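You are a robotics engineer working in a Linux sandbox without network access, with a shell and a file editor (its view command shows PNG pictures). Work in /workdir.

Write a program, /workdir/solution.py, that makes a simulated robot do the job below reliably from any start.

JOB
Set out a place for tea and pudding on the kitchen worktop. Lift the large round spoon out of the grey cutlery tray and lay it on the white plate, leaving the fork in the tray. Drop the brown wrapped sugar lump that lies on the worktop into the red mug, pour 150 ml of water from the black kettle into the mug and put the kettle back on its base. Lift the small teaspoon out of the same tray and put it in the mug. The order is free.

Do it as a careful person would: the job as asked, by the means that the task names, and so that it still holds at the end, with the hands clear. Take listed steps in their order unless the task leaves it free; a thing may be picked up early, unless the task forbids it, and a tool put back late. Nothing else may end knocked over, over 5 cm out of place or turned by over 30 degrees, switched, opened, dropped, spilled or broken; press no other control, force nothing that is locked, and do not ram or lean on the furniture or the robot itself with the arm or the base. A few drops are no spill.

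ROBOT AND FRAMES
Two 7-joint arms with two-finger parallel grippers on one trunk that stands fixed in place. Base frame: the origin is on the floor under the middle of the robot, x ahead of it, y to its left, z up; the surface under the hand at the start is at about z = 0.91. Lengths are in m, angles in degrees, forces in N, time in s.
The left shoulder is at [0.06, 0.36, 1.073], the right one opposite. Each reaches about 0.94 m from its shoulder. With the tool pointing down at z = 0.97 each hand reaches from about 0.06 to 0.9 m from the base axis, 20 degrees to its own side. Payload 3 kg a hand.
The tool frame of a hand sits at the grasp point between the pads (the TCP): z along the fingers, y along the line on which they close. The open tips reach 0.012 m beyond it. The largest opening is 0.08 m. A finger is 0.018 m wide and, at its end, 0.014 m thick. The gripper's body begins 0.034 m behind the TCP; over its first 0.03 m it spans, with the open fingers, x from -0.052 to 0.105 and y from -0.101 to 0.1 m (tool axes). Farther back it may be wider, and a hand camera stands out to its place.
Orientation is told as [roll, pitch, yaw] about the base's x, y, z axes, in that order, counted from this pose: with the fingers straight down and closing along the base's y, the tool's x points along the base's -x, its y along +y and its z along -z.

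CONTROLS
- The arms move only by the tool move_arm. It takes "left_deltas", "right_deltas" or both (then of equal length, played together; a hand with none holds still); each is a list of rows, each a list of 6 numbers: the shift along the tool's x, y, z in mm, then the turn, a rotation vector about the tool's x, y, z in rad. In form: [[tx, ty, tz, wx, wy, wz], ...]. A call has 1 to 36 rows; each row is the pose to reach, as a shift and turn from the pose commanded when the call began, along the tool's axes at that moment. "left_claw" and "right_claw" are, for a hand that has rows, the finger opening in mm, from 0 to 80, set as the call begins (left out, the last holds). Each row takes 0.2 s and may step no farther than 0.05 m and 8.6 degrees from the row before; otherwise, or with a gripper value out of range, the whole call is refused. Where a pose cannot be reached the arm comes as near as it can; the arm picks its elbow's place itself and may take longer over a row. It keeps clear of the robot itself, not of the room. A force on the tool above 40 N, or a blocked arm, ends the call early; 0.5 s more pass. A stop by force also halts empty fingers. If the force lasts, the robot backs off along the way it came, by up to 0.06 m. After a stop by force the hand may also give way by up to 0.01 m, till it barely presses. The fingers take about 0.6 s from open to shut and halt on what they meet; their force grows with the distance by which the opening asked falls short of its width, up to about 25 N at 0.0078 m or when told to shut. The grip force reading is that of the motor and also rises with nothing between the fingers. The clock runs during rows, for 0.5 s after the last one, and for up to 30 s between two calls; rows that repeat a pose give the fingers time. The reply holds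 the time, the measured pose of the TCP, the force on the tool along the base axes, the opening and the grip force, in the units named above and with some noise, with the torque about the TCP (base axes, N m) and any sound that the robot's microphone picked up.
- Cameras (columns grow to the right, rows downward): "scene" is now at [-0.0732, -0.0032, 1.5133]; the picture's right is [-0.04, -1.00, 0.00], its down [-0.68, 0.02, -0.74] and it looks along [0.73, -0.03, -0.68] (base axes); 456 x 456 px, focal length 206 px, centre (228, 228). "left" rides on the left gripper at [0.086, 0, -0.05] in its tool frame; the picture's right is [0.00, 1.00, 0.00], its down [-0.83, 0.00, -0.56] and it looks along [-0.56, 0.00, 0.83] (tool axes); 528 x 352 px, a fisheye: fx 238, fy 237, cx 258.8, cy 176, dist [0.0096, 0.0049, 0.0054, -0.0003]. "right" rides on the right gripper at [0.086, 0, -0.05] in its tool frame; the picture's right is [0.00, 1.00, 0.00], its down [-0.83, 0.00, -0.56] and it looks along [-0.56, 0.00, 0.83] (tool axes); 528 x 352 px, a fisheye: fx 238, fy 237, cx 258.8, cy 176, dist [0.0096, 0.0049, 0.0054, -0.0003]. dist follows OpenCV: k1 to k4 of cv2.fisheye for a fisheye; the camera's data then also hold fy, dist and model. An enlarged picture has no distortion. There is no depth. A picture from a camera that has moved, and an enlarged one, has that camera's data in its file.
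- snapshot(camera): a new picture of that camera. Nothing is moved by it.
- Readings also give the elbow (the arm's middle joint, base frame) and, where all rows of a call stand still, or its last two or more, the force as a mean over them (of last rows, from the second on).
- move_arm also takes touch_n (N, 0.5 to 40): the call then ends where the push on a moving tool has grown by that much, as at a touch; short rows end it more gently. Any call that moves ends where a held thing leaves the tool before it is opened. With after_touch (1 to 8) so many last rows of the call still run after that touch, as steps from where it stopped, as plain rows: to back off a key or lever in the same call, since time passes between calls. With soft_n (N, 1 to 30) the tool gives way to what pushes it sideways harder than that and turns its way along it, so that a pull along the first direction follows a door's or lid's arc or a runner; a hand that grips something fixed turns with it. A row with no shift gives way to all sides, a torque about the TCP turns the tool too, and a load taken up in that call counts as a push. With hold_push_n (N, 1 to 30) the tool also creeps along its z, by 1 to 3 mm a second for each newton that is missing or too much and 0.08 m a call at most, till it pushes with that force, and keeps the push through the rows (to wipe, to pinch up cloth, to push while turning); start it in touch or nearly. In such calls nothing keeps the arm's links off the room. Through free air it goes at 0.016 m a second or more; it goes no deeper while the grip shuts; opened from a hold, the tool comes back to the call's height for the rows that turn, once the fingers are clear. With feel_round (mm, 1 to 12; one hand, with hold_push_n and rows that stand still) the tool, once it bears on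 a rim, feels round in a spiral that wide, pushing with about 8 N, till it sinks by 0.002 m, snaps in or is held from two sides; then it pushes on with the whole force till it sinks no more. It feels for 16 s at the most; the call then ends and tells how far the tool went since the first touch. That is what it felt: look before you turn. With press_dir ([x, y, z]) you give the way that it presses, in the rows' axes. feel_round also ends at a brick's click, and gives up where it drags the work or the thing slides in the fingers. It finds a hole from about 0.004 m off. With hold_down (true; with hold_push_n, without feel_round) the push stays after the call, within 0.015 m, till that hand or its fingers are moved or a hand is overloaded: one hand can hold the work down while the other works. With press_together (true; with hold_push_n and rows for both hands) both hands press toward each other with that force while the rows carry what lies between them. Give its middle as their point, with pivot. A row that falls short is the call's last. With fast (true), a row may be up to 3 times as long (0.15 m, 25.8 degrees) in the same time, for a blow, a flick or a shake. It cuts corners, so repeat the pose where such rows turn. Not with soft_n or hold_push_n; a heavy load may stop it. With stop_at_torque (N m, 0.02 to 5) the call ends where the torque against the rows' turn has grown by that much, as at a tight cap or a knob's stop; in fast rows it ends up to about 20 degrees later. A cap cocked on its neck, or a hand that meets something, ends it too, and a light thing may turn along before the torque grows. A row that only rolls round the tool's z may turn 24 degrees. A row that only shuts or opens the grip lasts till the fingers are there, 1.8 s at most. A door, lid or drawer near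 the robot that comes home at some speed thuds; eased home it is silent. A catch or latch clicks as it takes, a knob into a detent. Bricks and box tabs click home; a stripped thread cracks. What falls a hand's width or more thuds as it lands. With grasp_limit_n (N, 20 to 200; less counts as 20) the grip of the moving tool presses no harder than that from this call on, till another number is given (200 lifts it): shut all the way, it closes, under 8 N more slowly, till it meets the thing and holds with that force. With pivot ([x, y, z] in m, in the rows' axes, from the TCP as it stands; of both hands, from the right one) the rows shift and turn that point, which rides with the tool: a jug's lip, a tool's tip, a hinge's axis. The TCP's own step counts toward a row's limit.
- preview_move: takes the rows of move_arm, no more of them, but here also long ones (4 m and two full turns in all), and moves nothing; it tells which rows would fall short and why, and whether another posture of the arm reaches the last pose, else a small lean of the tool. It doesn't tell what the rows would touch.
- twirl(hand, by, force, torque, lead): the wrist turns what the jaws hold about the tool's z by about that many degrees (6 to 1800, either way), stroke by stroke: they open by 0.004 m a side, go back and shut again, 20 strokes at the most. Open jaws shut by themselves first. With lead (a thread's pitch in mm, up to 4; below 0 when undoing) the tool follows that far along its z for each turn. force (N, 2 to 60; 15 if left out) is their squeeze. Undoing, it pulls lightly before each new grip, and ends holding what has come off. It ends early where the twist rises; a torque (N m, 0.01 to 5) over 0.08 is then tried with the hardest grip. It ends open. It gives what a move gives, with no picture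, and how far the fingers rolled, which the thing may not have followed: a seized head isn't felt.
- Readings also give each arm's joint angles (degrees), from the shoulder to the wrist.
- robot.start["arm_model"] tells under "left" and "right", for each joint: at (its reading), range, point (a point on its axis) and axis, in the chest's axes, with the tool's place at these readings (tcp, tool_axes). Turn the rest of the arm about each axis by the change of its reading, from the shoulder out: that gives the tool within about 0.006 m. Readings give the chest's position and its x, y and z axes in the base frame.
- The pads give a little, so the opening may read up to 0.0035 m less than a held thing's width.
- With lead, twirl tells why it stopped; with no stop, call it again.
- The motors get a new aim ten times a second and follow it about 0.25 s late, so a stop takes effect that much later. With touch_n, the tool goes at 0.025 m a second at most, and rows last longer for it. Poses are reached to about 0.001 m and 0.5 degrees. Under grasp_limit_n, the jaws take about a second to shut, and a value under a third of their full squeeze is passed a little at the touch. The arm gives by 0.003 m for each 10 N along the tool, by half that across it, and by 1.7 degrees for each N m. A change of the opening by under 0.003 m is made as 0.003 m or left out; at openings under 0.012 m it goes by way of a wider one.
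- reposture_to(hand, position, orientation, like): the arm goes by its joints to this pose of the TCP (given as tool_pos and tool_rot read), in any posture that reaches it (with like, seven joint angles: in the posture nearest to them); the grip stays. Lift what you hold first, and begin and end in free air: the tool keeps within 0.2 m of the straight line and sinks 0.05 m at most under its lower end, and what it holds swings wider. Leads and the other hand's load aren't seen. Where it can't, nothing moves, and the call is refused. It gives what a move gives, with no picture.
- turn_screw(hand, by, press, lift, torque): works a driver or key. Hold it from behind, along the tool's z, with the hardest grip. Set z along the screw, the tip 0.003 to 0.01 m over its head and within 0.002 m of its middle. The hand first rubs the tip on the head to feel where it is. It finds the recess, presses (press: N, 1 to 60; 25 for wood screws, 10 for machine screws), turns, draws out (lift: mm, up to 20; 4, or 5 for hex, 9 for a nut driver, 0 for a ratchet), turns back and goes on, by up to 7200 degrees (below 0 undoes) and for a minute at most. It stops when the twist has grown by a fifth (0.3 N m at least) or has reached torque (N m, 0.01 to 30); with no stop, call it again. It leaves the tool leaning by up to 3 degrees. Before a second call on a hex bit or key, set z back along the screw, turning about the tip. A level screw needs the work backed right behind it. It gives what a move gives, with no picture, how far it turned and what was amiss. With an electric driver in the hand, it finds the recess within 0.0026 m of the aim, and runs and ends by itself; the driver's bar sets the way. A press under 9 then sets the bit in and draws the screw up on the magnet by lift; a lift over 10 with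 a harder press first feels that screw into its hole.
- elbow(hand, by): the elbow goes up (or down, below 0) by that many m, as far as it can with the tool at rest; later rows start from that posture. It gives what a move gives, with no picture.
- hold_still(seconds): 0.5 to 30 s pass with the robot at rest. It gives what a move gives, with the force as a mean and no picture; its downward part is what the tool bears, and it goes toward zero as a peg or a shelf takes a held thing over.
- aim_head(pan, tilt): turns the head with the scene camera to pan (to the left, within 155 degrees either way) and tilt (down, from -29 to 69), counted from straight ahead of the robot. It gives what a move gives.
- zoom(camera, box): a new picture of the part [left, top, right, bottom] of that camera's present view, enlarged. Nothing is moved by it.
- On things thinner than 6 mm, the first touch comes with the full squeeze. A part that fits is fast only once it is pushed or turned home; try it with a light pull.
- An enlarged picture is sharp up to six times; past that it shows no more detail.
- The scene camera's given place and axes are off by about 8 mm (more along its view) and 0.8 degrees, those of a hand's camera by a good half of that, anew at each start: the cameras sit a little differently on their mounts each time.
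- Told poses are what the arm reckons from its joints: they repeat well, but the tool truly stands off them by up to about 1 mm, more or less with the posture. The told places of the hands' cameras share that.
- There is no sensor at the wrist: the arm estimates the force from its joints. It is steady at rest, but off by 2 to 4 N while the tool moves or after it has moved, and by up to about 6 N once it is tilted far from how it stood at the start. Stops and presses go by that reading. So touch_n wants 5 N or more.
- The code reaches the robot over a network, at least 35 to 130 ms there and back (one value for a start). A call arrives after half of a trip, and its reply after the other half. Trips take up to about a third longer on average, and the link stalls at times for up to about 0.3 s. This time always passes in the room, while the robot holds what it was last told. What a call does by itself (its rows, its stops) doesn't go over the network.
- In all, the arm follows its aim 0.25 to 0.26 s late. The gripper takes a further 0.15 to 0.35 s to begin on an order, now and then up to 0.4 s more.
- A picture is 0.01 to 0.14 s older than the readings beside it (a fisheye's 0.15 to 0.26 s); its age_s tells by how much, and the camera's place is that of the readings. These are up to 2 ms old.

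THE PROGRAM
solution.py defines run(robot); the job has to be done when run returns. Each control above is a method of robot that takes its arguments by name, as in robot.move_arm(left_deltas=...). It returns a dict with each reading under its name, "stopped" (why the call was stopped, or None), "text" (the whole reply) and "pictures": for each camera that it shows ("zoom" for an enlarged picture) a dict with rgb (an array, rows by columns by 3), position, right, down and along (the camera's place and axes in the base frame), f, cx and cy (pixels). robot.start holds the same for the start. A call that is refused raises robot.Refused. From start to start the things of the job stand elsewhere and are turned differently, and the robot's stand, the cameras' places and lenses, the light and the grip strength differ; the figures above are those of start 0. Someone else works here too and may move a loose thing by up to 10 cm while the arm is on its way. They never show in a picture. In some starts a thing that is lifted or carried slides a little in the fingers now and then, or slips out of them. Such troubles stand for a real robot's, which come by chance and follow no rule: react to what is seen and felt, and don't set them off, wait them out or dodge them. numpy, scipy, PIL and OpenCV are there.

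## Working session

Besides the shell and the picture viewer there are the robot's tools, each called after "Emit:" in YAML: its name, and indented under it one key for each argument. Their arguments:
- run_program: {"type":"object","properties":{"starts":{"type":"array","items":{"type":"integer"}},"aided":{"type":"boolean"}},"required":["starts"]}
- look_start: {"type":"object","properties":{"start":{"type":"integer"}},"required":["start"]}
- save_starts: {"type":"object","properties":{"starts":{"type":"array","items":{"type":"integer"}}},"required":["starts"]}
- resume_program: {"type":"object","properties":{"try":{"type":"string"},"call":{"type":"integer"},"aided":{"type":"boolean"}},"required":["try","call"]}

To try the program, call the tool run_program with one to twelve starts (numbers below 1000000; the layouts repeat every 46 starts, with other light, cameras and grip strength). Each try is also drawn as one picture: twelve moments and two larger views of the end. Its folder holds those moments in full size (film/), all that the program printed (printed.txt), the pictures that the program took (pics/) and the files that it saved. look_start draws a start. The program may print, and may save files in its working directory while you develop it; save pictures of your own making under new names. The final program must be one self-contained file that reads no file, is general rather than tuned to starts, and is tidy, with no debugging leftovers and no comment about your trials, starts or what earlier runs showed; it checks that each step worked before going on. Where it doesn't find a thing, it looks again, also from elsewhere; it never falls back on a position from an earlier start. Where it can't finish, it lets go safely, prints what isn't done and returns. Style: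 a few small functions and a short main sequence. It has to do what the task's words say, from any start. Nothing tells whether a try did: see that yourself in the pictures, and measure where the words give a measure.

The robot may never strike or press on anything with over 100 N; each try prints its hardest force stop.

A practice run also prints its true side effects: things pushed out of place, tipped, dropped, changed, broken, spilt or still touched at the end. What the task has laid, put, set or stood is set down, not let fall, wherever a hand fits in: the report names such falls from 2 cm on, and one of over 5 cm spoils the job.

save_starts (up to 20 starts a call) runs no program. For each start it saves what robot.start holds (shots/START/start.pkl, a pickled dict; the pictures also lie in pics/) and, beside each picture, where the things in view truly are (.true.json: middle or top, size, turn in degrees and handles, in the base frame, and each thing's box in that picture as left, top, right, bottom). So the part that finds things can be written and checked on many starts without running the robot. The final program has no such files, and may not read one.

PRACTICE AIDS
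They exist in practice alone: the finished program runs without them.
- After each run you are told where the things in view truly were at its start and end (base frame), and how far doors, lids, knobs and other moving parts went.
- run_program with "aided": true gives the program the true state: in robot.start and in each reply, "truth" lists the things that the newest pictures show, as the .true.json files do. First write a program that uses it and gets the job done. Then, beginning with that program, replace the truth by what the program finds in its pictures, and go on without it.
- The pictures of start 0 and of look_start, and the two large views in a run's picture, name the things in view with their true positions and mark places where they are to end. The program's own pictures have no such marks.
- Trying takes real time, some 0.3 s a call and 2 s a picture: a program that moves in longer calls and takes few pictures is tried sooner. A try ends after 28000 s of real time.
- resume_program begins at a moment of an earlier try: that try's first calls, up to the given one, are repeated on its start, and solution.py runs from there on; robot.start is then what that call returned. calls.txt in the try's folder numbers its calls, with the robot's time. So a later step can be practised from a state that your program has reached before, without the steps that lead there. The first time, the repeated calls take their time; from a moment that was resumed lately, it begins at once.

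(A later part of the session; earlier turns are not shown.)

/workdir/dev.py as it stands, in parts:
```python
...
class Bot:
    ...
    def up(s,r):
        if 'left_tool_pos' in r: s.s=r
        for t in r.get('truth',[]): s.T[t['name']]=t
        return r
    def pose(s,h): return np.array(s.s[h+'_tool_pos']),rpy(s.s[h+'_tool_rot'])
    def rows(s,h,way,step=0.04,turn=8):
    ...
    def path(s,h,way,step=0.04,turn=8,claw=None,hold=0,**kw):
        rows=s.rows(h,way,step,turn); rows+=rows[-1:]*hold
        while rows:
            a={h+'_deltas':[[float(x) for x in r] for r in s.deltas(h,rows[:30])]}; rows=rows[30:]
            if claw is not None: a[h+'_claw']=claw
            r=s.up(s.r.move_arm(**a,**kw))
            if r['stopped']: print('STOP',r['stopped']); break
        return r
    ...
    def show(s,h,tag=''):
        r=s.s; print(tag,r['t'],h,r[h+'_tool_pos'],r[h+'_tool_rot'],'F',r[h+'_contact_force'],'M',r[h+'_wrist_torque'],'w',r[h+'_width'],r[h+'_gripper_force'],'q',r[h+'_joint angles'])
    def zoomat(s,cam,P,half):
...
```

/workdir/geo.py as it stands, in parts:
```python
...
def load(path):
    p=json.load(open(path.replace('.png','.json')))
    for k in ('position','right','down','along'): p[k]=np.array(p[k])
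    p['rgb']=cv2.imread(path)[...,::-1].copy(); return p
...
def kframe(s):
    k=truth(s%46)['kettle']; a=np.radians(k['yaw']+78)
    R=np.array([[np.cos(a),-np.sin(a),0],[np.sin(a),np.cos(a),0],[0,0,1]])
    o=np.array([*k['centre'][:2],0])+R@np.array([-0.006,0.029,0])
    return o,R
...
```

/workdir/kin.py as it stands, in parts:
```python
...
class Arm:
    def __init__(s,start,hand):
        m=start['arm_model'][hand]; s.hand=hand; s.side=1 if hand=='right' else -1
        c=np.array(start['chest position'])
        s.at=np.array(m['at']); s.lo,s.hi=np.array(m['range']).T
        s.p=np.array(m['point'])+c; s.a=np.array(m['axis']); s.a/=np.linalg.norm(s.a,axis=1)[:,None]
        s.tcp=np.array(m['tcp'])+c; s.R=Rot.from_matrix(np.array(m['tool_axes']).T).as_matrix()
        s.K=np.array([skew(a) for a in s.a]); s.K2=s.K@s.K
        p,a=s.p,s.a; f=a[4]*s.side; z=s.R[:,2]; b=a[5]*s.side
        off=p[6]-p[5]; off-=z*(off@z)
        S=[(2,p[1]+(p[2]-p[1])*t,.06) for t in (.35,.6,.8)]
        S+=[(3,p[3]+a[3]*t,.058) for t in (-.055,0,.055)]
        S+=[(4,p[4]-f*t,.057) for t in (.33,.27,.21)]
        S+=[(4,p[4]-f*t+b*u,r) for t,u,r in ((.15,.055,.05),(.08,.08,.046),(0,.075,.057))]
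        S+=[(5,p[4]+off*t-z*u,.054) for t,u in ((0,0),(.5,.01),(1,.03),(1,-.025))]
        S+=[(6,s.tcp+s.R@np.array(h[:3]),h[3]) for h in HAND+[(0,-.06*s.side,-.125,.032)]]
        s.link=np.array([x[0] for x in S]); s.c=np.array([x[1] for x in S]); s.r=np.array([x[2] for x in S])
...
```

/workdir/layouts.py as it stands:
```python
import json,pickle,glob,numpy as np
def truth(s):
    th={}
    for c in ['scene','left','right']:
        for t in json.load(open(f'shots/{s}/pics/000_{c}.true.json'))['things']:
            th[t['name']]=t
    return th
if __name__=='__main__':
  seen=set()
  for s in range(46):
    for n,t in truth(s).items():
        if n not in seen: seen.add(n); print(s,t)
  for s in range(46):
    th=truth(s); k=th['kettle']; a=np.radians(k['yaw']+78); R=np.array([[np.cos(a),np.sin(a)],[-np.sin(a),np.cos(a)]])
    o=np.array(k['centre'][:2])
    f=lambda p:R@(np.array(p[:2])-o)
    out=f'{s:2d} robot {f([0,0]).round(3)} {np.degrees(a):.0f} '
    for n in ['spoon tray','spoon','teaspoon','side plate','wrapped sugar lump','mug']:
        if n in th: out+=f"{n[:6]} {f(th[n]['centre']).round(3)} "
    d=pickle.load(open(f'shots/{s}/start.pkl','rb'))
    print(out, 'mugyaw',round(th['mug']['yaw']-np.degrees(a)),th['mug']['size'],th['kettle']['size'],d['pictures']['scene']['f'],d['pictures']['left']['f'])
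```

```bash
mkdir -p /workdir/src; cd /workdir; cat > src/a_motion.py <<'EOF'
import cv2
import numpy as np
from scipy import ndimage
from scipy.optimize import least_squares
from scipy.spatial.transform import Rotation

RNG = np.random.default_rng(0)
TOP = 0.91                                       # height of the worktop

# The furniture as boxes. Room frame: origin under the worktop's back right corner, x into the wall, y to the left.
FURNITURE = [((-0.6, -2, 0), (1, 3, TOP)),       # worktop
             ((0, -2, 0), (1, 3, 3)),            # back wall
             ((-0.585, -2, 0), (1, 0, 3)),       # tall cabinet
             ((-0.625, -0.065, 1), (0, -0.035, 1.25)),       # its handle
             ((-0.345, -2, 1.375), (1, 3, 3)),   # wall cupboards
             ((-0.38, 0.47, 1.385), (0, 0.5, 1.62)),         # their handle
             ((-0.3, 0.95, 0), (1, 3, 1.25))]    # tap and bottles

# The gripper as balls (x, y, z, radius) in the tool frame: palm, body, side box, camera, its arm, flange.
GRIPPER = ([(0, y, -0.056, 0.023) for y in np.linspace(-0.08, 0.08, 7)]
           + [(0, y, -0.085, 0.029) for y in np.linspace(-0.075, 0.075, 5)]
           + [(-0.036, 0, -0.055, 0.024), (0.092, 0, -0.063, 0.022), (0.055, 0, -0.078, 0.012), (0, 0, -0.13, 0.048)])


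class Failed(Exception):
    """A step did not work."""


# ---------------------------------------------------------------- poses (4 x 4 matrices, or arrays of them)

def frame(rotation, position):
    shape = np.broadcast_shapes(np.shape(rotation)[:-2], np.shape(position)[:-1])
    pose = np.zeros(shape + (4, 4))
    pose[..., :3, :3], pose[..., :3, 3], pose[..., 3, 3] = rotation, position, 1
    return pose


def shift(x=0, y=0, z=0):
    return frame(np.eye(3), np.stack(np.broadcast_arrays(x, y, z), -1))


def turn(axis, degrees):
    angles = np.reshape(degrees, (-1, 1)).astype(float)
    return frame(Rotation.from_euler(axis, angles, degrees=True).as_matrix().reshape(np.shape(degrees) + (3, 3)), np.zeros(3))


def tool(heading, lean=0, spin=0):
    """The fingers lean from straight down toward a heading; with spin 0 the camera trails, with 180 it leads."""
    return turn('z', heading) @ turn('y', 180 - np.asarray(lean)) @ turn('z', spin)


def place(pose, points):
    return np.asarray(points) @ np.swapaxes(pose[..., :3, :3], -1, -2) + pose[..., None, :3, 3]


def spot(pose):
    return pose[..., :3, 3]


def heading_of(pose):
    return np.degrees(np.arctan2(pose[..., 1, 0], pose[..., 0, 0]))


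def wrap(degrees):
    return (degrees + 180) % 360 - 180


def rotvec(a, b):
    """The turn from pose a to pose b, about the base's axes."""
    change = b[..., :3, :3] @ np.swapaxes(a[..., :3, :3], -1, -2)
    return Rotation.from_matrix(change.reshape(-1, 3, 3)).as_rotvec().reshape(change.shape[:-1])


def blend(a, b, share):
    part = rotvec(a, b) * share
    change = Rotation.from_rotvec(part.reshape(-1, 3)).as_matrix().reshape(part.shape + (3,))
    return frame(change @ a[..., :3, :3], spot(a) + (spot(b) - spot(a)) * share)


def between(a, b, steps):
    return [blend(a, b, (i + 1) / steps) for i in range(steps)]


# ---------------------------------------------------------------- free space

def outside(gaps):
    """Signed distance from a solid, from the distances beyond its faces."""
    return np.linalg.norm(np.maximum(gaps, 0), axis=-1) + np.minimum(gaps.max(-1), 0)


class Space:
    """What the arms have to keep clear of: the furniture, and the loose things as upright cylinders."""

    def __init__(self):
        self.room = None
        self.things = {}

    def distance(self, points, but=()):
        local = (points - spot(self.room)) @ self.room[:3, :3]
        gaps = [np.maximum(low - local, local - high) for low, high in np.array(FURNITURE)]
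        for name, (centre, radius, top) in self.things.items():
            if not name.startswith(tuple(but)):
                aside = np.linalg.norm(points[..., :2] - centre[:2], axis=-1)
                gaps.append(np.stack([aside - radius, points[..., 2] - top], -1))
        return np.min([outside(gap) for gap in gaps], 0)


# ---------------------------------------------------------------- an arm

class Arm:
    """One arm: its kinematics, a model of its bulk, and moves that are checked against the free space."""

    def __init__(self, robot, hand, space, readings):
        self.robot, self.hand, self.space, self.readings = robot, hand, space, readings
        self.other = None
        self.load = np.zeros((0, 3))             # points of the held thing, in the tool frame
        model, chest = robot.start['arm_model'][hand], np.array(robot.start['chest position'])
        self.at = np.array(model['at'])
        self.low, self.high = np.array(model['range']).T
        self.points = p = np.array(model['point']) + chest
        self.axes = np.array(model['axis']) / np.linalg.norm(model['axis'], axis=1)[:, None]
        self.skew = np.cross(np.eye(3), self.axes[:, None])
        self.tcp = frame(Rotation.from_matrix(np.transpose(model['tool_axes'])).as_matrix(), model['tcp'] + chest)
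        side = 1 if hand == 'right' else -1
        ahead, across, down = self.axes[4] * side, self.axes[5] * side, self.tcp[:3, 2]
        offset = p[6] - p[5] - down * ((p[6] - p[5]) @ down)
        balls = [(0, p[1] - (0, 0, z), 0.085) for z in (0, 0.12, 0.24)]
        balls += [(2, p[1] + (p[2] - p[1]) * t, 0.06) for t in (0.35, 0.6, 0.8)]
        balls += [(3, p[3] + self.axes[3] * t, 0.058) for t in (-0.055, 0, 0.055)]
        balls += [(4, p[4] - ahead * t + across * u, r) for t, u, r in (
            (0.33, 0, 0.057), (0.27, 0, 0.057), (0.21, 0, 0.057), (0.15, 0.055, 0.05), (0.08, 0.08, 0.046), (0, 0.075, 0.057))]
        balls += [(5, p[4] + offset * t - down * u, 0.054) for t, u in ((0, 0), (0.5, 0.01), (1, 0.03), (1, -0.025))]
        balls += [(6, place(self.tcp, [ball[:3]])[0], ball[3]) for ball in GRIPPER + [(0, -0.06 * side, -0.125, 0.032)]]
        self.link, self.centres, self.radii = (np.array(column) for column in zip(*balls))

    def read(self, name):
        return np.array(self.readings[f'{self.hand}_{name}'])

    @property
    def q(self):
        return self.read('joint angles')

    @property
    def pose(self):
        rotation = Rotation.from_euler('xyz', self.read('tool_rot'), degrees=True).as_matrix()
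        return frame(rotation, self.read('tool_pos')) @ tool(0)

    # kinematics, for any array of postures

    def links(self, q):
        angle = np.radians(q - self.at)[..., None, None]
        rotation = np.eye(3) + np.sin(angle) * self.skew + (1 - np.cos(angle)) * (self.skew @ self.skew)
        links = frame(rotation, self.points - (rotation @ self.points[..., None])[..., 0])
        for i in range(1, 7):
            links[..., i, :, :] = links[..., i - 1, :, :] @ links[..., i, :, :]
        return links

    def forward(self, q):
        return self.links(q)[..., 6, :, :] @ self.tcp

    def balls(self, q):
        """The centres of the balls that model the arm, followed by the points of its load."""
        links = self.links(q)
        centres = np.concatenate([self.centres, place(self.tcp, self.load)])
        link = np.concatenate([self.link, np.full(len(self.load), 6)])
        return np.concatenate([place(links[..., i, :, :], centres[link == i]) for i in range(7)], -2)

    def solve(self, pose, q, rounds):
        """Damped least-motion steps toward the pose, as the arm itself takes them. Gives the posture and its miss."""
        for _ in range(rounds):
            links = self.links(q)
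            now = links[..., 6, :, :] @ self.tcp
            axes = (links[..., :3, :3] @ self.axes[..., None])[..., 0]
            points = (links[..., :3, :3] @ self.points[..., None])[..., 0] + spot(links)
            miss = np.concatenate([spot(pose) - spot(now), 0.3 * rotvec(now, pose)], -1)
            jacobian = np.concatenate([np.cross(axes, spot(now)[..., None, :] - points), 0.3 * axes], -1)
            square = np.swapaxes(jacobian, -1, -2) @ jacobian + 4e-4 * np.eye(6)
            step = np.degrees(jacobian @ np.linalg.solve(square, miss[..., None]))[..., 0]
            q = np.clip(q + step / np.maximum(1, np.abs(step).max(-1, keepdims=True) / 20), self.low, self.high)
        return q, np.linalg.norm(miss, axis=-1)

    def clearance(self, q, but=()):
        """The least gap to the room, the things, the other arm and the arm's own upper part."""
        balls = self.balls(q)
        radii = np.concatenate([self.radii, np.zeros(len(self.load))])
        gap = (self.space.distance(balls, but) - radii).min(-1)
        others = self.other.balls(self.other.q)[:len(self.other.radii)]
        far, near = np.sum(self.link < 6), np.sum(self.link < 4)
        for a, b, reach in ((balls, others, radii[:, None] + self.other.radii),
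                            (balls[..., far:, :], balls[..., :near, :], radii[far:, None] + radii[:near])):
            squares = (a * a).sum(-1)[..., None] + (b * b).sum(-1)[..., None, :] - 2 * a @ np.swapaxes(b, -1, -2)
            gap = np.minimum(gap, (np.sqrt(np.abs(squares)) - reach).min((-1, -2)) - 0.02)
        return gap

    def rate(self, path, q, but=()):
        """Plays many candidate paths through. For each pose: the least clearance and joint slack (1 degree as 1 mm)."""
        gaps, slacks = [], []
        for pose in path:
            q, miss = self.solve(pose, q, 4)
            gaps.append(np.where(miss < 0.003, self.clearance(q, but), -1))
            slacks.append(np.minimum(q - self.low, self.high - q - (0, 0, 0, 3, 0, 0, 0)).min(-1) / 1000)
        return np.array(gaps), np.array(slacks)

    def postures(self, poses):
        """A posture for each pose, from scattered elbow-up guesses."""
        guess = RNG.uniform((-30, -20, -50, 60, -140, 20, -170), (70, 50, 50, 140, 140, 90, 100), (len(poses), 7))
        return self.solve(poses, guess, 25)[0]

    def choose(self, path, q=None, but=(), cost=0):
        """The best candidate path, begun in posture q or in any posture: its merit, its index and its first posture."""
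        count = len(path[0])
        q = self.postures(path[0]) if q is None else np.tile(q, (count, 1))
        gap, slack = (value.min(0) for value in self.rate(path, q, but))
        merit = np.minimum(gap, 0.04) + np.minimum(slack, 0.02) - cost - np.linalg.norm(q - self.q, axis=1) * 3e-5
        merit = np.where((gap > 0.004) & (slack > 0.005), merit, -np.inf)
        best = merit.argmax()
        return merit[best], best, q[best]

    # moves

    def note(self, reply):
        self.readings.update(reply)
        return reply['stopped']

    def move(self, *poses, step=0.03, swing=6, claw=None, rest=0, **options):
        """Straight moves through the poses, in rows no longer than step (m) and swing (degrees). Tells of a stop."""
        rows = [self.pose]
        for pose in poses:
            size = max(np.linalg.norm(spot(pose) - spot(rows[-1])) / step, np.degrees(np.linalg.norm(rotvec(rows[-1], pose))) / swing)
            rows += between(rows[-1], pose, max(1, int(np.ceil(size))))
        rows = rows[1:] + rows[-1:] * rest
        if claw is not None:
            options[f'{self.hand}_claw'] = float(claw)
        for part in np.array_split(rows, -(-len(rows) // 36)):
            local = np.linalg.inv(self.pose) @ part
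            options[f'{self.hand}_deltas'] = np.hstack([1000 * spot(local), rotvec(np.eye(4), local)]).tolist()
            stopped = self.note(self.robot.move_arm(**options))
            if stopped:
                return stopped

    def go(self, *poses, **options):
        stopped = self.move(*poses, **options)
        if stopped:
            raise Failed(stopped)

    def grip(self, opening):
        """Sets the fingers (mm) and gives the width that they reach (m)."""
        self.note(self.robot.move_arm(**{f'{self.hand}_deltas': [[0] * 6] * 3, f'{self.hand}_claw': float(opening)}))
        return self.read('width')

    def route(self, goal, want=0.04):
        """Postures that lead to the goal with room to spare: straight, or by way of up to three found by random search."""
        start, share = self.q, np.linspace(0, 1, 13)[1:, None]
        ends = np.array([start, goal])
        gaps = self.clearance(ends)

        def shortfall(vias):
            stops = np.concatenate([np.tile(start, (len(vias), 1, 1)), vias, np.tile(goal, (len(vias), 1, 1))], 1)
            q = (stops[:, :-1, None] + np.diff(stops, axis=1)[:, :, None] * share).reshape(len(vias), -1, 7)
            away = np.linalg.norm(q[..., None, :] - ends, axis=-1)
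            short = np.maximum(np.minimum(want, (gaps - 0.003 + away * 5e-4).min(-1)) - self.clearance(q), 0)
            return short.max(1), 100 * (short.max(1) + short.mean(1)) + np.linalg.norm(np.diff(stops, axis=1), axis=2).sum(1) / 1000

        for count in (1, 1, 2, 2, 3, 3):
            vias = np.linspace(start, goal, count + 2)[1:-1]
            (short,), (cost,) = shortfall(vias[None])
            if short == 0:
                return [goal]
            for spread in (40, 30, 20, 14, 10, 6, 3):
                tries = np.clip(vias + RNG.normal(0, spread, (50, count, 7)), self.low + 8, self.high - 8)
                shorts, costs = shortfall(tries)
                if costs.min() < cost:
                    vias, short, cost = tries[costs.argmin()], shorts[costs.argmin()], costs.min()
            if short < 0.004:
                return [*vias, goal]
        raise Failed(f'the {self.hand} arm finds no free way')

    def travel(self, goal):
        """Goes to a posture by the joints, in legs short enough for the arm to keep to the planned line."""
        for stop in self.route(goal):
            for q in np.linspace(self.q, stop, 2 + int(np.abs(stop - self.q).max() // 70))[1:]:
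                pose = self.forward(q) @ tool(0)
                angles = Rotation.from_matrix(pose[:3, :3]).as_euler('xyz', degrees=True)
                stopped = self.note(self.robot.reposture_to(hand=self.hand, position=spot(pose).tolist(),
                                                            orientation=angles.tolist(), like=q.tolist()))
                if stopped:
                    raise Failed(stopped)
EOF
cat > tst.py <<'EOF'
import geo, types, time, numpy as np
from layouts import truth
exec(open('src/a_motion.py').read())
np.set_printoptions(suppress=True,precision=3,linewidth=220)
def setup(s):
    st=geo.start(s); o,K=geo.kframe(s); robot=types.SimpleNamespace(start=st); sp=Space(); sp.room=frame(K,o)@shift(.17,-.375); rd=dict(st)
    L,R=Arm(robot,'left',sp,rd),Arm(robot,'right',sp,rd); L.other,R.other=R,L
    return L,R,frame(K,o)
if __name__=='__main__':
    L,R,K=setup(0)
    print(R.pose,R.forward(R.q),L.pose,L.forward(L.q),R.clearance(R.q),L.clearance(L.q))
    import dev; print(dev.tool(30,40,50),tool(30,40,50))
    import kin; A=kin.Arm(geo.start(0),'right'); q=np.array([30,30,-30,100,130,60,40.]); print(A.fk(q),R.forward(q))
EOF
python3 tst.py
```

```text
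[[-1.     0.002  0.     0.423]
 [ 0.002  1.     0.002 -0.238]
 [-0.     0.002 -1.     1.256]
 [ 0.     0.     0.     1.   ]] [[-1.     0.004  0.     0.424]
 [ 0.004  1.     0.003 -0.238]
 [-0.     0.003 -1.     1.256]
 [ 0.     0.     0.     1.   ]] [[-1.     0.002 -0.002  0.466]
 [ 0.002  1.    -0.003  0.133]
 [ 0.002 -0.003 -1.     1.278]
 [ 0.     0.     0.     1.   ]] [[-1.     0.003 -0.001  0.466]
 [ 0.003  1.    -0.002  0.132]
 [ 0.001 -0.002 -1.     1.278]
 [ 0.     0.     0.     1.   ]] 0.06984006842213836 0.13468762209131577
[[-0.809  0.187  0.557]
 [ 0.417  0.85   0.321]
 [-0.413  0.492 -0.766]] [[-0.809  0.187  0.557  0.   ]
 [ 0.417  0.85   0.321  0.   ]
 [-0.413  0.492 -0.766  0.   ]
 [ 0.     0.     0.     1.   ]]
(array([ 0.821, -0.202,  1.092]), array([[-0.101,  0.716,  0.691],
       [ 0.125, -0.68 ,  0.722],
       [ 0.987,  0.159, -0.021]])) [[-0.101  0.716  0.691  0.821]
 [ 0.125 -0.68   0.722 -0.202]
 [ 0.987  0.159 -0.021  1.092]
 [ 0.     0.     0.     1.   ]]
```

```bash
cd /workdir; cat > src/kdev.py <<'EOF'
LIP = np.array([-0.06, 0, 0.196])
KETTLE_HULL = np.array([(r * np.cos(a), r * np.sin(a), z) for r, z in ((0.076, 0), (0.074, 0.075), (0.071, 0.15), (0.052, 0.208))
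                        for a in np.radians(np.arange(0, 360, 45))] + [(-0.009, 0, 0.242), (0.056, -0.098, 0.022)])
def pinch(aside, lean):
    return shift(0.1135, 0, 0.164) @ tool(180 - aside, lean)
def cage(aside, height=0.124):
    return shift(0.1165, 0, height) @ tool(180 - aside, 87, 180) @ shift(z=0.021)
def stroke(arm, kettle, by, n=300):
    aside, lean = RNG.uniform(-50, 50, n), RNG.uniform(40, 60, n)
    grip = pinch(aside, lean)
    for share in (1, 0.67, 0.5, 0.34, 0.2):
        path = [kettle @ grip @ shift(z=-0.045)] + [kettle @ turn('z', a) @ grip for a in np.linspace(0, by * share, 9)]
        merit, i, q = arm.choose(path, but=['kettle'], cost=np.abs(aside) * 1e-4)
        if merit > 0.025:
            return merit, by * share, grip[i], q, aside[i], lean[i]
def pouring(mug, heading, tilt):
    back, up = np.interp(tilt, [45, 70], [0.06, 0.015]), np.interp(tilt, [45, 70, 85], [0.13, 0.06, 0.035])
    return shift(*mug) @ turn('z', heading + 180) @ shift(back, 0, up) @ turn('y', -tilt) @ shift(*-LIP)
def carry(kettle, mug, heading, bow):
    raised, over = shift(z=0.05) @ kettle, pouring(mug, heading, 45)
    start, change = heading_of(kettle), wrap(heading + 180 - heading_of(kettle))
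    a, b = (place(pose, [LIP])[..., 0, :] for pose in (raised, over))
    return [frame(np.eye(3), a + (b - a) * u + bow * np.sin(np.pi * u)) @ turn('z', start + change * u) @ turn('y', -45 * u * u) @ shift(*-LIP) for u in np.linspace(0, 1, 12)]
EOF
cat > study5.py <<'EOF'
from tst import *
import sys
exec(open('src/kdev.py').read())
from study import mugof
for s in range(46):
    L,R,K=setup(s); t=time.time(); A=L if s in (6,45) else R
    A.readings[A.other.hand+'_joint angles']=[-30,-30,0,130,0,80,0]
    k=K@shift(z=.926)@turn('z',-78); out=f'{s} '; left=-147
    while left<-1:
        r=stroke(A,k,left)
        if r is None: out+='FAIL'; break
        out+=f'| m {r[0]:.3f} by {r[1]:.0f} aside {r[4]:.0f} lean {r[5]:.0f} {r[3].round().astype(int)} '; left-=r[1]; k=k@turn('z',r[1])
    print(out,round(time.time()-t,1),flush=True)
EOF
python3 study5.py
```

```text
0 | m 0.039 by -98 aside 47 lean 52 [  9  35  -1  75  56  44 -79] | m 0.057 by -49 aside -4 lean 42 [ 23  15   3 105 -33  23  44]  0.5
1 FAIL 0.8
2 | m 0.036 by -98 aside 44 lean 50 [-17  38  25  72  35  49 -77] | m 0.057 by -49 aside -1 lean 42 [ 44   9 -28 116 -20  15  31]  0.5
3 | m 0.039 by -98 aside 49 lean 51 [ 34  43 -28  66  69  47 -72] | m 0.054 by -49 aside -25 lean 55 [ 38  22  -9 106 -11  -3  15]  0.4
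4 FAIL 0.8
5 | m 0.029 by -147 aside 43 lean 51 [ 109  -46 -109   91    7   52  -77]  0.2
6 FAIL 0.7
7 | m 0.040 by -98 aside 50 lean 53 [ 17  51 -11  51  57  47 -68] | m 0.054 by -49 aside -27 lean 54 [ 25  25   4 100  23   2 -25]  0.4
8 | m 0.030 by -98 aside 48 lean 41 [  0  27  13  85  32  42 -63] | m 0.057 by -49 aside 4 lean 41 [ 29   8   0 112 -42  29  61]  0.4
9 | m 0.027 by -74 aside 48 lean 41 [ 98 -40 -97 107  -6  45 -59] | m 0.057 by -74 aside 0 lean 43 [ 18 -20 -18 144  40  21 -62]  0.6
10 | m 0.037 by -98 aside 45 lean 47 [  3  37   8  70  42  47 -71] | m 0.057 by -49 aside -6 lean 43 [ 40  15 -16 107 -23  19  37]  0.5
11 | m 0.041 by -98 aside 50 lean 54 [  9  34   0  77  58  41 -80] | m 0.057 by -49 aside -5 lean 46 [ 37  14 -14 109 -35  15  47]  0.4
12 FAIL 0.7
13 FAIL 0.7
14 FAIL 0.7
15 | m 0.029 by -98 aside 49 lean 46 [-22  28  34  90  29  37 -67] | m 0.057 by -49 aside -1 lean 43 [ 41   4 -18 120 -38  19  51]  0.4
16 | m 0.030 by -98 aside 48 lean 54 [ 44  48 -48  68  89  54 -79] | m 0.054 by -49 aside -26 lean 55 [ 38  22  -6 107   3  -4   0]  0.4
17 | m 0.031 by -29 aside 49 lean 42 [ 116  -34 -111  100    6   42  -63] | m 0.051 by -118 aside 41 lean 46 [ 91 -31 -89 126 -12  16 -30]  0.8
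18 | m 0.032 by -98 aside 42 lean 46 [  6  39   3  65  43  52 -73] | m 0.057 by -49 aside -6 lean 41 [ 32  15  -7 106 -25  22  36]  0.4
19 | m 0.037 by -98 aside 49 lean 45 [  9  36   0  71  44  45 -68] | m 0.057 by -49 aside -6 lean 41 [ 27  15  -1 106 -28  22  38]  0.4
20 | m 0.040 by -98 aside 49 lean 52 [ 26  39 -21  72  68  46 -78] | m 0.056 by -49 aside -17 lean 43 [ 19  18   9 103 -25  17  28]  0.4
21 FAIL 0.7
22 | m 0.029 by -74 aside 48 lean 51 [-17  26  28  92  45  36 -80] | m 0.057 by -74 aside -2 lean 42 [ 25   3  -6 122  29  15 -36]  0.6
23 FAIL 0.8
24 | m 0.026 by -98 aside 48 lean 43 [ -9  26  19  87  34  43 -69] | m 0.057 by -49 aside -2 lean 41 [ 17   4   6 120 -36  20  47]  0.4
25 | m 0.036 by -98 aside 44 lean 50 [ 43  53 -53  62  88  62 -75] | m 0.054 by -49 aside -30 lean 49 [ 12  23  19 102 -21   7  13]  0.4
26 | m 0.038 by -98 aside 47 lean 53 [ 10  35  -2  75  58  44 -80] | m 0.057 by -49 aside -5 lean 46 [ 19  14   6 107 -44  18  53]  0.4
27 FAIL 0.8
28 | m 0.038 by -98 aside 50 lean 52 [ 17  35 -12  76  63  45 -80] | m 0.057 by -49 aside -3 lean 45 [ 16  15  10 106 -46  22  56]  0.5
29 | m 0.026 by -98 aside 50 lean 51 [ -7  24  15  92  52  38 -82] | m 0.057 by -49 aside 0 lean 42 [ 30   4  -7 119 -38  21  51]  0.5
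30 | m 0.035 by -98 aside 49 lean 54 [ 42  46 -42  69  85  50 -78] | m 0.054 by -49 aside -28 lean 50 [ 12  23  19 102 -29   6  22]  0.4
31 FAIL 0.7
32 | m 0.026 by -74 aside 45 lean 46 [-21  29  33  88  30  41 -72] | m 0.057 by -74 aside 0 lean 41 [ 25   3  -5 123  24  15 -30]  0.5
33 | m 0.026 by -50 aside 43 lean 48 [-20  29  31  88  35  42 -76] | m 0.055 by -97 aside 10 lean 46 [ 24   7 -12 115  54  27 -72]  0.6
34 | m 0.040 by -98 aside 49 lean 54 [ 24  37 -16  74  68  43 -80] | m 0.055 by -49 aside -20 lean 40 [  9  19  20 101 -24  22  22]  0.4
35 | m 0.039 by -98 aside 44 lean 50 [  1  37  10  71  45  45 -75] | m 0.057 by -49 aside -10 lean 40 [  7  16  20 105 -32  23  36]  0.4
36 | m 0.025 by -98 aside 33 lean 41 [-51  59  72  64 -17  71 -68] | m 0.057 by -49 aside -1 lean 40 [ 16  -5 -11 132  -7  13   7]  0.4
37 | m 0.037 by -98 aside 47 lean 52 [ 19  38 -10  71  61  45 -78] | m 0.055 by -49 aside -18 lean 43 [ 24  18   4 104 -19  17  23]  0.4
38 | m 0.028 by -98 aside 48 lean 49 [-15  26  25  91  43  38 -78] | m 0.057 by -49 aside -2 lean 41 [-10   5  33 119 -40  22  50]  0.4
39 | m 0.041 by -98 aside 47 lean 49 [  1  36  11  73  43  43 -72] | m 0.056 by -49 aside -8 lean 44 [ 47  15 -23 109 -18  14  31]  0.4
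40 FAIL 0.6
41 | m 0.037 by -98 aside 48 lean 54 [ 26  38 -20  72  70  46 -81] | m 0.056 by -49 aside -15 lean 47 [ 45  18 -18 107 -14   9  24]  0.4
42 FAIL 0.6
43 | m 0.037 by -98 aside 44 lean 50 [ 20  40 -14  67  60  50 -76] | m 0.056 by -49 aside -16 lean 45 [ 27  18   0 104 -24  15  29]  0.4
44 | m 0.037 by -98 aside 49 lean 50 [ 35  42 -35  70  73  51 -76] | m 0.056 by -49 aside -15 lean 47 [ 27  18   0 105 -30  13  36]  0.4
45 FAIL 0.7
```

```bash
cd /workdir; cat > study6.py <<'EOF'
from tst import *
import sys
exec(open('src/kdev.py').read())
for s in (1,4,12,13,23,31,42,7,3,6):
    L,R,K=setup(s); t=time.time(); A=L if s in (6,45) else R
    A.readings[A.other.hand+'_joint angles']=[-30,-30,0,130,0,80,0]
    k=K@shift(z=.926)@turn('z',-78); print('layout',s)
    for name in ('bar','corner'):
      for by in (-50,-100):
        n=1500; aside,lean=RNG.uniform(20,60 if name=='bar' else 90,n),RNG.uniform(35,75,n)
        if name=='bar': grip=shift(0.1135, 0, 0.16) @ tool(180 - aside, lean)
        else:
            lean=RNG.uniform(30,70,n)
            grip=shift(.106,0,.186)@tool(180,lean)@turn('x',-aside)
        path=[k@grip@shift(z=-.035)]+[k@turn('z',a)@grip for a in np.linspace(0,by,7)]
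        m,i,q=A.choose(path,but=['kettle'])
        g,sl=A.rate([p[i:i+1] for p in path],q[None])
        B=A.balls(q); D=A.space.distance(B)-A.radii
        print(name,by,f'm {m:.3f} aside {aside[i]:.0f} lean {lean[i]:.0f}',q.round().astype(int),(g.ravel()*1000).round(),sl.min(),D.argmin(),place(np.linalg.inv(K),B[D.argmin()][None])[0],grip[i][:3,2])
EOF
python3 study6.py
```

```text
layout 1
bar -50 m 0.033 aside 58 lean 43 [-24   9  37 116  42  26 -66] [17. 23. 43. 61. 62. 64. 70. 75.] 0.036666802804984064 13 [-0.22  -0.143  1.331] [-0.357  0.582 -0.73 ]
bar -100 m 0.020 aside 59 lean 35 [  9   8   2 111  33  34 -56] [13. 24. 41. 41. 46. 51. 48. 42.] 0.010388014114514562 17 [-0.09  -0.219  1.308] [-0.301  0.491 -0.817]
corner -50 m -inf aside 45 lean 52 [   6   78 -113   11  164  151  -81] [-1000. -1000. -1000. -1000.     7.    26.    28.    31.] 0.0 8 [-0.328 -0.339  1.118] [-0.556 -0.705 -0.44 ]
corner -100 m -inf aside 52 lean 58 [-12  63  35  36  18 136 -97] [-1000. -1000. -1000.   -91.   -58.    -5.    26.    44.] 0.030494943833635473 6 [-0.33  -0.338  1.13 ] [-0.53  -0.783 -0.326]
layout 4
bar -50 m 0.048 aside 59 lean 43 [-35  19  45 107  28  27 -60] [32. 45. 62. 62. 63. 65. 70. 75.] 0.03737909681002325 13 [-0.23  -0.144  1.32 ] [-0.348  0.591 -0.728]
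bar -100 m 0.031 aside 51 lean 37 [-35  22  44 100  19  39 -60] [17. 34. 47. 47. 54. 62. 61. 52.] 0.01736653272784086 13 [-0.217 -0.155  1.328] [-0.384  0.471 -0.794]
corner -50 m -inf aside 72 lean 35 [  18   82   -3   21 -164  172   60] [-1000. -1000. -1000. -1000. -1000. -1000. -1000. -1000.] 0.0 14 [ 0.003 -0.086  1.011] [-0.175 -0.953 -0.249]
corner -100 m -inf aside 25 lean 38 [ -6  61  15  20  21 124 -95] [-1000. -1000.   -11. -1000. -1000. -1000. -1000. -1000.] 0.0 14 [-0.023 -0.193  1.335] [-0.556 -0.418 -0.719]
layout 12
bar -50 m -inf aside 22 lean 39 [-72  44  87 109  -8  54 -68] [-106. -101.  -92.  -76.  -53.  -19.   18.   54.] 0.025888814741505114 9 [-0.366 -0.428  1.34 ] [-0.584  0.238 -0.776]
bar -100 m -inf aside 26 lean 39 [  21    6  -27  148 -164   88  -82] [-1000. -1000. -1000. -1000. -1000. -1000. -1000. -1000.] -0.0024190343912967476 14 [-0.27  -0.327  1.065] [-0.568  0.28  -0.774]
corner -50 m -inf aside 36 lean 68 [ -8  71  -7  15  73 144 -96] [-1000. -1000. -1000.     2.    -7.   -17.   -21.    -3.] 0.008513441961781701 17 [ 0.178 -0.295  1.195] [-0.756 -0.581 -0.3  ]
corner -100 m -inf aside 86 lean 49 [-13  76  63  35   2 166 -71] [-1000. -1000. -1000.   -62. -1000. -1000. -1000. -1000.] 0.0 17 [ 0.138 -0.092  1.096] [-0.055 -0.997 -0.048]
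layout 13
bar -50 m 0.052 aside 55 lean 45 [-63  31  66 105  13  33 -63] [37. 42. 62. 67. 67. 70. 76. 81.] 0.03370120121136245 13 [-0.231 -0.161  1.314] [-0.407  0.575 -0.71 ]
bar -100 m 0.041 aside 49 lean 40 [-62  35  68  99   1  42 -59] [26. 25. 53. 53. 62. 71. 70. 60.] 0.020060280938895916 17 [-0.082 -0.25   1.295] [-0.418  0.484 -0.769]
corner -50 m -inf aside 39 lean 56 [ -14   65   15   19   22  140 -113] [-1000. -1000. -1000. -1000. -1000. -1000. -1000. -1000.] 0.0 14 [-0.014 -0.194  1.3  ] [-0.645 -0.632 -0.43 ]
corner -100 m -inf aside 56 lean 67 [  -1   64  -56   23 -103  -33   58] [-1000. -1000. -1000. -1000. -1000. -1000. -1000. -1000.] 0.0 14 [-0.047 -0.324  1.265] [-0.514 -0.831 -0.213]
layout 23
bar -50 m 0.056 aside 59 lean 49 [ 19  50  -9  53  45  39 -53] [56. 43. 73. 79. 80. 85. 92. 97.] 0.03006330073126121 17 [-0.127 -0.249  1.265] [-0.382  0.648 -0.659]
bar -100 m 0.044 aside 49 lean 57 [ 14  51  -4  52  58  43 -73] [ 30.  33.  82. 112. 112. 112. 112. 112.] 0.01847676092854715 17 [-0.114 -0.291  1.236] [-0.543  0.634 -0.551]
corner -50 m -inf aside 79 lean 69 [  10   64   15   19   -7  135 -138] [-1000. -1000. -1000. -1000. -1000. -1000. -1000. -1000.] 0.012981981270497002 10 [-0.436 -0.289  1.233] [-0.181 -0.981 -0.068]
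corner -100 m -inf aside 24 lean 55 [ 164  -76 -125    9   -1  107  -83] [-1000. -1000. -1000. -1000.   -63.   -35. -1000. -1000.] 0.0 17 [-0.077 -0.533  1.229] [-0.746 -0.41  -0.525]
layout 31
bar -50 m 0.038 aside 54 lean 43 [ 84 -26 -84 125  14  31 -64] [23. 30. 42. 59. 60. 62. 67. 73.] 0.02098666659796834 13 [-0.222 -0.157  1.325] [-0.393  0.55  -0.737]
bar -100 m 0.038 aside 55 lean 39 [ 85 -25 -84 124   9  32 -58] [23. 31. 51. 52. 60. 66. 64. 55.] 0.02034041458166473 13 [-0.223 -0.148  1.325] [-0.359  0.52  -0.775]
corner -50 m -inf aside 47 lean 63 [-22  72  55  23   6 149 -95] [-1000. -1000. -1000. -1000. -1000. -1000. -1000. -1000.] 0.0 17 [ 0.169 -0.219  1.172] [-0.603 -0.735 -0.309]
corner -100 m -inf aside 86 lean 65 [  -4   72   26   20   -5  176 -130] [-1000. -1000. -1000. -1000. -1000. -1000. -1000. -1000.] 0.0 17 [ 0.145 -0.088  1.091] [-0.059 -0.998 -0.028]
layout 42
bar -50 m 0.043 aside 60 lean 41 [ 107  -22 -101  118   11   27  -51] [28. 34. 55. 55. 55. 57. 61. 65.] 0.033809626031428994 17 [-0.108 -0.23   1.293] [-0.326  0.563 -0.759]
bar -100 m 0.033 aside 55 lean 45 [-71  19  76 117  29  28 -70] [18. 31. 55. 72. 83. 90. 86. 74.] 0.022669941945698397 13 [-0.219 -0.156  1.329] [-0.403  0.585 -0.704]
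corner -50 m -inf aside 42 lean 57 [  -7   67  -44   15   98  153 -100] [-1000. -1000. -1000. -1000. -1000.    14.     5.    -4.] 0.009178630650556073 14 [ 0.019 -0.281  1.341] [-0.62  -0.674 -0.402]
corner -100 m -inf aside 58 lean 65 [  -8   61    5   29   24  155 -129] [-1000. -1000. -1000.     2.     5.    12.    21.    53.] 0.023465928302900792 17 [ 0.113 -0.228  1.178] [-0.476 -0.85  -0.226]
layout 7
bar -50 m 0.056 aside 59 lean 52 [ 14  48   1  57  42  33 -56] [ 49.  42.  65.  88.  91.  97. 103. 109.] 0.036571330696111716 10 [-0.44  -0.272  1.27 ] [-0.4    0.676 -0.619]
bar -100 m 0.044 aside 49 lean 53 [ 19  54 -17  47  63  49 -69] [ 36.  29.  92.  99. 115. 118. 118. 107.] 0.019433178890174947 17 [-0.107 -0.285  1.249] [-0.525  0.604 -0.6  ]
corner -50 m -inf aside 88 lean 58 [  14   69    9   13    3  146 -138] [-1000. -1000. -1000. -1000. -1000. -1000. -1000. -1000.] 0.0068682556167964605 6 [-0.522 -0.338  1.104] [-0.036 -0.999 -0.022]
corner -100 m -inf aside 51 lean 65 [-12  75  59  31   5 116 -78] [-1000. -1000. -1000. -1000. -1000.   -72.   -52.   -37.] 0.022049183352759145 11 [-0.339 -0.395  1.154] [-0.575 -0.775 -0.263]
layout 3
bar -50 m 0.056 aside 59 lean 45 [ 38  45 -31  66  58  41 -54] [43. 43. 68. 68. 68. 72. 77. 82.] 0.042974518100164324 17 [-0.118 -0.241  1.278] [-0.361  0.609 -0.707]
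bar -100 m 0.046 aside 49 lean 55 [ 35  44 -29  67  77  45 -78] [ 32.  35.  86. 105. 116. 116. 116. 112.] 0.017977735923832342 17 [-0.109 -0.289  1.244] [-0.538  0.612 -0.58 ]
corner -50 m -inf aside 60 lean 52 [  12   60   -8   34   22  147 -136] [-1000. -1000. -1000. -1000. -1000. -1000. -1000. -1000.] 0.028006253590081413 6 [-0.483 -0.423  1.168] [-0.393 -0.866 -0.309]
corner -100 m -inf aside 27 lean 38 [  4  60  21  29  19 104 -87] [-1000. -1000. -1000. -1000.   -51.   -30.    20.    59.] 0.02280106802044466 10 [-0.377 -0.376  1.248] [-0.551 -0.452 -0.702]
layout 6
bar -50 m -inf aside 40 lean 74 [ 17  66 -33  38 -39  96 101] [-1000. -1000. -1000.    46.    73.    83.    83.    83.] 0.0017674095892041492 17 [-0.162 -0.281  1.147] [-0.737  0.619 -0.274]
bar -100 m -inf aside 29 lean 72 [  6  79  14   7 -88 115  97] [-1000. -1000. -1000. -1000. -1000. -1000. -1000. -1000.] 0.0 17 [-0.168 -0.275  1.166] [-0.833  0.456 -0.315]
corner -50 m -inf aside 36 lean 33 [   1   82  -72   41 -164  178 -123] [-1000. -1000. -1000. -1000. -1000. -1000. -1000. -1000.] 0.0 6 [-0.392  0.159  1.043] [-0.437 -0.589 -0.68 ]
corner -100 m -inf aside 24 lean 51 [ -13   68    9   13   -4  160 -189] [-1000. -1000. -1000. -1000. -1000. -1000. -1000. -1000.] 0.0 14 [-0.126 -0.089  1.262] [-0.705 -0.406 -0.581]
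```

```bash
cd /workdir; cat > study6.py <<'EOF'
from tst import *
import sys
exec(open('src/kdev.py').read())
CL=np.array([(.05,.196),(.075,.196),(.095,.191),(.107,.183),(.113,.170),(.1155,.145),(.1165,.123),(.119,.085)])
def kdist(P):
    r=np.hypot(P[...,0],P[...,1]); z=P[...,2]
    d=outside(np.stack([(r-np.interp(z,[0,.15,.18,.208,.215],[.074,.069,.063,.052,.03]))*.95,z-.215],-1))
    d=np.minimum(d,np.linalg.norm(P-[-.009,0,.23],axis=-1)-.014)
    return d
def hdist(P):
    C=np.array([[np.interp(u,range(8),CL[:,0]),0,np.interp(u,range(8),CL[:,1])] for u in np.linspace(0,7,40)])
    return np.linalg.norm(P[...,None,:]-C,axis=-1).min(-1)-.011
GB=np.array(GRIPPER); FB=np.array([(0,y,z,r) for sy in (-1,1) for y,z,r in ((sy*.029,.004,.009),(sy*.034,-.01,.01),(sy*.04,-.025,.012))])
def grips(n):
    u=RNG.uniform(1.5,5,n); P=np.stack([np.interp(u,range(8),CL[:,i]) for i in (0,1)],-1); d=np.stack([np.interp(u+.3,range(8),CL[:,i])-np.interp(u-.3,range(8),CL[:,i]) for i in (0,1)],-1)
    lean=np.degrees(np.arctan2(-d[:,1],d[:,0])); psi=RNG.uniform(-10,75,n); de=RNG.uniform(-40,40,n); spin=RNG.choice([0,180],n)
    G=shift(P[:,0],0,P[:,1])@tool(180,lean)@turn('x',-psi)@turn('y',de)@turn('z',spin)
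    flip=G[:,1,2]<0
    G=np.where(flip[:,None,None],shift(P[:,0],0,P[:,1])@tool(180,lean)@turn('x',psi)@turn('y',de)@turn('z',spin),G)
    B=place(G,GB[:,:3]); F=place(G,FB[:,:3])
    c=np.minimum((np.minimum(kdist(B),hdist(B)+.003)-GB[:,3]).min(-1),(kdist(F)-FB[:,3]).min(-1))
    ok=c>.005
    return G[ok],np.stack([u,lean,psi,de,spin,c*1000],-1)[ok]
if __name__=='__main__':
  G,par=grips(1500); print(len(G))
  res={}
  for s in (1,12,13,23,31,42,7,3,5):
    L,R,K=setup(s); t=time.time(); A=L if s in (6,45) else R
    A.readings[A.other.hand+'_joint angles']=[-30,-30,0,130,0,80,0]
    k=K@shift(z=.926)@turn('z',-78)
    for by in (-50,-75):
        best=np.full(len(G),-1.)
        for rep in range(4):
            path=[k@G@shift(z=-.035)]+[k@turn('z',a)@G for a in np.linspace(0,by,5)]
            g,sl=(v.min(0) for v in A.rate(path,A.postures(path[0])))
            best=np.maximum(best,np.minimum(g,sl*2))
        res[s,by]=best
  for by in (-50,-75):
    M=np.array([v for (s,b),v in res.items() if b==by])
    for i in np.argsort(-M.min(0))[:8]: print(by,par[i].round(1),G[i][:3,2].round(2),(M[:,i]*1000).round())
EOF
time python3 study6.py
```

```text
1267
-50 [  3.7  65.2  61.8  20.5 180.   10.6] [-0.25  0.83 -0.5 ] [-34. -39.   6. -51. -13. -16. -64. -66.   2.]
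-50 [  4.8  84.8  68.9   1.3 180.    7.4] [-0.36  0.93 -0.06] [-1000. -1000. -1000. -1000. -1000. -1000. -1000. -1000. -1000.]
-50 [  2.8  37.6  -4.6 -22.4   0.   23.8] [-0.86  0.07 -0.5 ] [  -52.   -43.   -15. -1000.   -37.   -22. -1000. -1000. -1000.]
-50 [  3.   49.3  56.3  -7.4 180.   11.8] [-0.5   0.83 -0.26] [-1000. -1000. -1000. -1000.  -104. -1000. -1000. -1000. -1000.]
-50 [ 2.5 33.7 22.9 38.8  0.  10. ] [ 0.12  0.3  -0.94] [  -49.   -49.   -49. -1000.   -49.   -49. -1000. -1000.   -49.]
-50 [  4.3  84.3  15.   15.8 180.   23.5] [-0.9   0.25 -0.36] [  -43.   -43.   -43. -1000.   -43.   -43. -1000. -1000.   -43.]
-50 [  2.8  40.3  59.8 -39.7   0.   10.7] [-0.74  0.66  0.12] [-1000. -1000. -1000. -1000. -1000. -1000. -1000. -1000.   -16.]
-50 [  4.7  84.3  22.4   5.8 180.   23.7] [-0.91  0.38 -0.19] [-1000.   -54.   -54. -1000.   -54.   -54. -1000. -1000.   -53.]
-75 [  3.7  66.8  -5.9 -26.8   0.   19.9] [-0.99  0.09  0.07] [-1000. -1000.   -58. -1000.   -58. -1000. -1000. -1000. -1000.]
-75 [ 2.4 33.7 45.8 23.6  0.  14.6] [-0.02  0.66 -0.75] [    2. -1000.     2. -1000. -1000. -1000. -1000. -1000.     3.]
-75 [  1.6  14.   -9.  -26.1 180.   17.5] [-0.64  0.14 -0.75] [-1000. -1000. -1000. -1000. -1000. -1000. -1000. -1000.   -50.]
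-75 [  1.6  14.   -5.5  -3.1 180.   18.2] [-0.29  0.1  -0.95] [-1000. -1000. -1000. -1000. -1000. -1000. -1000. -1000. -1000.]
-75 [  4.7  84.3  38.7  22.1 180.   16.7] [-0.68  0.58 -0.45] [-1000. -1000. -1000. -1000. -1000. -1000. -1000. -1000. -1000.]
-75 [  3.6  65.2  56.9  13.7 180.   11.6] [-0.38  0.81 -0.44] [-1000.   -99. -1000. -1000.   -46. -1000. -1000. -1000. -1000.]
-75 [  3.4  65.2  17.1 -25.6   0.   21.6] [-0.96  0.27  0.03] [-1000. -1000. -1000. -1000. -1000. -1000. -1000. -1000.   -57.]
-75 [  4.8  84.6  22.2  10.  180.   23.8] [-0.89  0.37 -0.26] [-1000. -1000. -1000. -1000. -1000. -1000. -1000. -1000.   -50.]
real	0m25.617s
user	0m25.704s
sys	0m0.100s
```

```bash
cd /workdir; cat > t1.py <<'EOF'
from tst import *
exec(open('src/kdev.py').read())
for s in (1,7,12):
  L,R,K=setup(s); A=R
  k=K@shift(z=.926)@turn('z',-78)
  for name,P in (('pinch',k@pinch(55,45)),('cage',k@turn('z',-147)@cage(-30)),('cage+',k@cage(55)),('down',K@shift(-.3,-.2,.95)@tool(0))):
    Ps=np.tile(P,(300,1,1)); q=A.postures(Ps); q,e=A.solve(Ps,q,1); sl=np.minimum(q-A.low,A.high-q).min(-1)
    print(s,name,(e<1e-3).mean(),((e<1e-3)&(sl>10)).mean())
EOF
python3 t1.py
```

```text
1 pinch 0.8466666666666667 0.8466666666666667
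1 cage 0.65 0.6266666666666667
1 cage+ 0.58 0.45
1 down 0.86 0.86
7 pinch 0.0 0.0
7 cage 0.6166666666666667 0.6066666666666667
7 cage+ 0.38666666666666666 0.38666666666666666
7 down 0.8766666666666667 0.8733333333333333
12 pinch 0.8433333333333334 0.8433333333333334
12 cage 0.64 0.6233333333333333
12 cage+ 0.5166666666666667 0.4166666666666667
12 down 0.8766666666666667 0.0
```

```bash
cd /workdir; python3 - <<'EOF'
s=open('study6.py').read()
i=s.index("  for by in (-50,-75):\n    M=")
s=s[:i]+'''  for (s,by),v in res.items():
    print(s,by,*[f'| {par[i].round().astype(int)} {G[i][:3,2].round(2)} {v[i]*1000:.0f}' for i in np.argsort(-v)[:3]])
'''
s=s.replace("(-50,-75)","(-35,-70)").replace("grips(1500)","grips(3000)").replace("RNG.uniform(-10,75,n)","RNG.uniform(25,85,n)").replace("range(4)","range(2)").replace("3,5)","3,6)")
open('study6.py','w').write(s)
EOF
time python3 study6.py
```

```text
2070
1 -35 | [ 3 36 64 25  0  6] [ 0.11  0.81 -0.57] 58 | [  3  34  62  21 180   9] [ 0.05  0.82 -0.56] 53 | [  3  34  61  20 180  11] [ 0.03  0.82 -0.56] 51
1 -70 | [ 2 19 66 17  0  8] [ 0.15  0.87 -0.47] 59 | [ 3 36 64 25  0  6] [ 0.11  0.81 -0.57] 56 | [ 2 14 58 12  0  7] [ 0.07  0.83 -0.56] 54
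12 -35 | [ 3 36 64 25  0  6] [ 0.11  0.81 -0.57] 58 | [ 2 19 66 17  0  8] [ 0.15  0.87 -0.47] 53 | [ 3 35 62 26  0  7] [ 0.12  0.8  -0.59] 51
12 -70 | [  3  34  62  21 180   9] [ 0.05  0.82 -0.56] 52 | [ 3 35 62 26  0  7] [ 0.12  0.8  -0.59] 51 | [ 2 19 66 17  0  8] [ 0.15  0.87 -0.47] 45
13 -35 | [ 2 19 66 17  0  8] [ 0.15  0.87 -0.47] 63 | [ 3 36 64 25  0  6] [ 0.11  0.81 -0.57] 58 | [ 2 17 58  9  0  9] [ 0.    0.84 -0.55] 56
13 -70 | [ 2 31 61 13  0  9] [-0.04  0.85 -0.53] 39 | [ 2 28 58 27  0 10] [ 0.17  0.75 -0.63] 34 | [ 2 23 61 10  0 10] [-0.02  0.86 -0.5 ] 30
23 -35 | [ 5 85 65 33  0  6] [-0.32  0.76 -0.56] 78 | [ 5 84 65 36  0  6] [-0.28  0.73 -0.62] 74 | [ 4 65 61 16  0 11] [-0.31  0.84 -0.45] 73
23 -70 | [ 4 84 67 35  0  8] [-0.26  0.75 -0.6 ] 56 | [ 4 74 65 32  0  9] [-0.2   0.77 -0.61] 55 | [ 5 84 65 36  0  6] [-0.28  0.73 -0.62] 54
31 -35 | [ 2 17 56 17  0  9] [ 0.12  0.8  -0.59] 45 | [ 4 77 51 35  0 14] [-0.38  0.63 -0.68] 36 | [ 2 22 52 11  0 12] [-0.05  0.78 -0.63] 33
31 -70 | [ 2 23 58 24  0  8] [ 0.18  0.77 -0.61] 42 | [  2  14  58  -1 180   7] [-0.14  0.85 -0.51] 37 | [ 2 28 58 27  0 10] [ 0.17  0.75 -0.63] 34
42 -35 | [ 3 35 62 26  0  7] [ 0.12  0.8  -0.59] 51 | [  3  34  62  21 180   9] [ 0.05  0.82 -0.56] 46 | [ 2 17 56 17  0  9] [ 0.12  0.8  -0.59] 45
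42 -70 | [ 3 37 60 18  0 13] [-0.04  0.83 -0.56] 53 | [ 3 36 64 25  0  6] [ 0.11  0.81 -0.57] 53 | [ 3 35 62 26  0  7] [ 0.12  0.8  -0.59] 51
7 -35 | [ 5 84 65 36  0  6] [-0.28  0.73 -0.62] 73 | [ 5 85 60 34  0  7] [-0.36  0.72 -0.6 ] 72 | [ 4 84 67 24  0  9] [-0.32  0.84 -0.44] 71
7 -70 | [ 4 74 65 32  0  9] [-0.2   0.77 -0.61] 57 | [ 3 65 61 24  0 10] [-0.24  0.8  -0.55] 56 | [ 5 84 65 36  0  6] [-0.28  0.73 -0.62] 54
3 -35 | [ 3 47 59  9  0 12] [-0.27  0.85 -0.46] 63 | [ 5 85 59 37  0  5] [-0.36  0.69 -0.63] 62 | [ 3 34 57 10  0 14] [-0.16  0.82 -0.55] 62
3 -70 | [ 4 74 65 32  0  9] [-0.2   0.77 -0.61] 51 | [ 3 65 56 26  0 11] [-0.28  0.75 -0.6 ] 49 | [ 3 34 56 13  0 13] [-0.12  0.81 -0.58] 49
6 -35 | [  3  34  66  -1 180  11] [-0.24  0.91 -0.32] 104 | [  2  34  71  -3 180   9] [-0.22  0.95 -0.24] 102 | [  2  20  65  -7 180   8] [-0.26  0.9  -0.34] 101
6 -70 | [  2  14  53 -18 180   6] [-0.43  0.76 -0.48] 72 | [  3  44  55   5 180  13] [-0.34  0.81 -0.47] 64 | [  4  79  61  32 180  11] [-0.3   0.74 -0.6 ] 63
real	0m22.114s
user	0m21.382s
sys	0m0.928s
```

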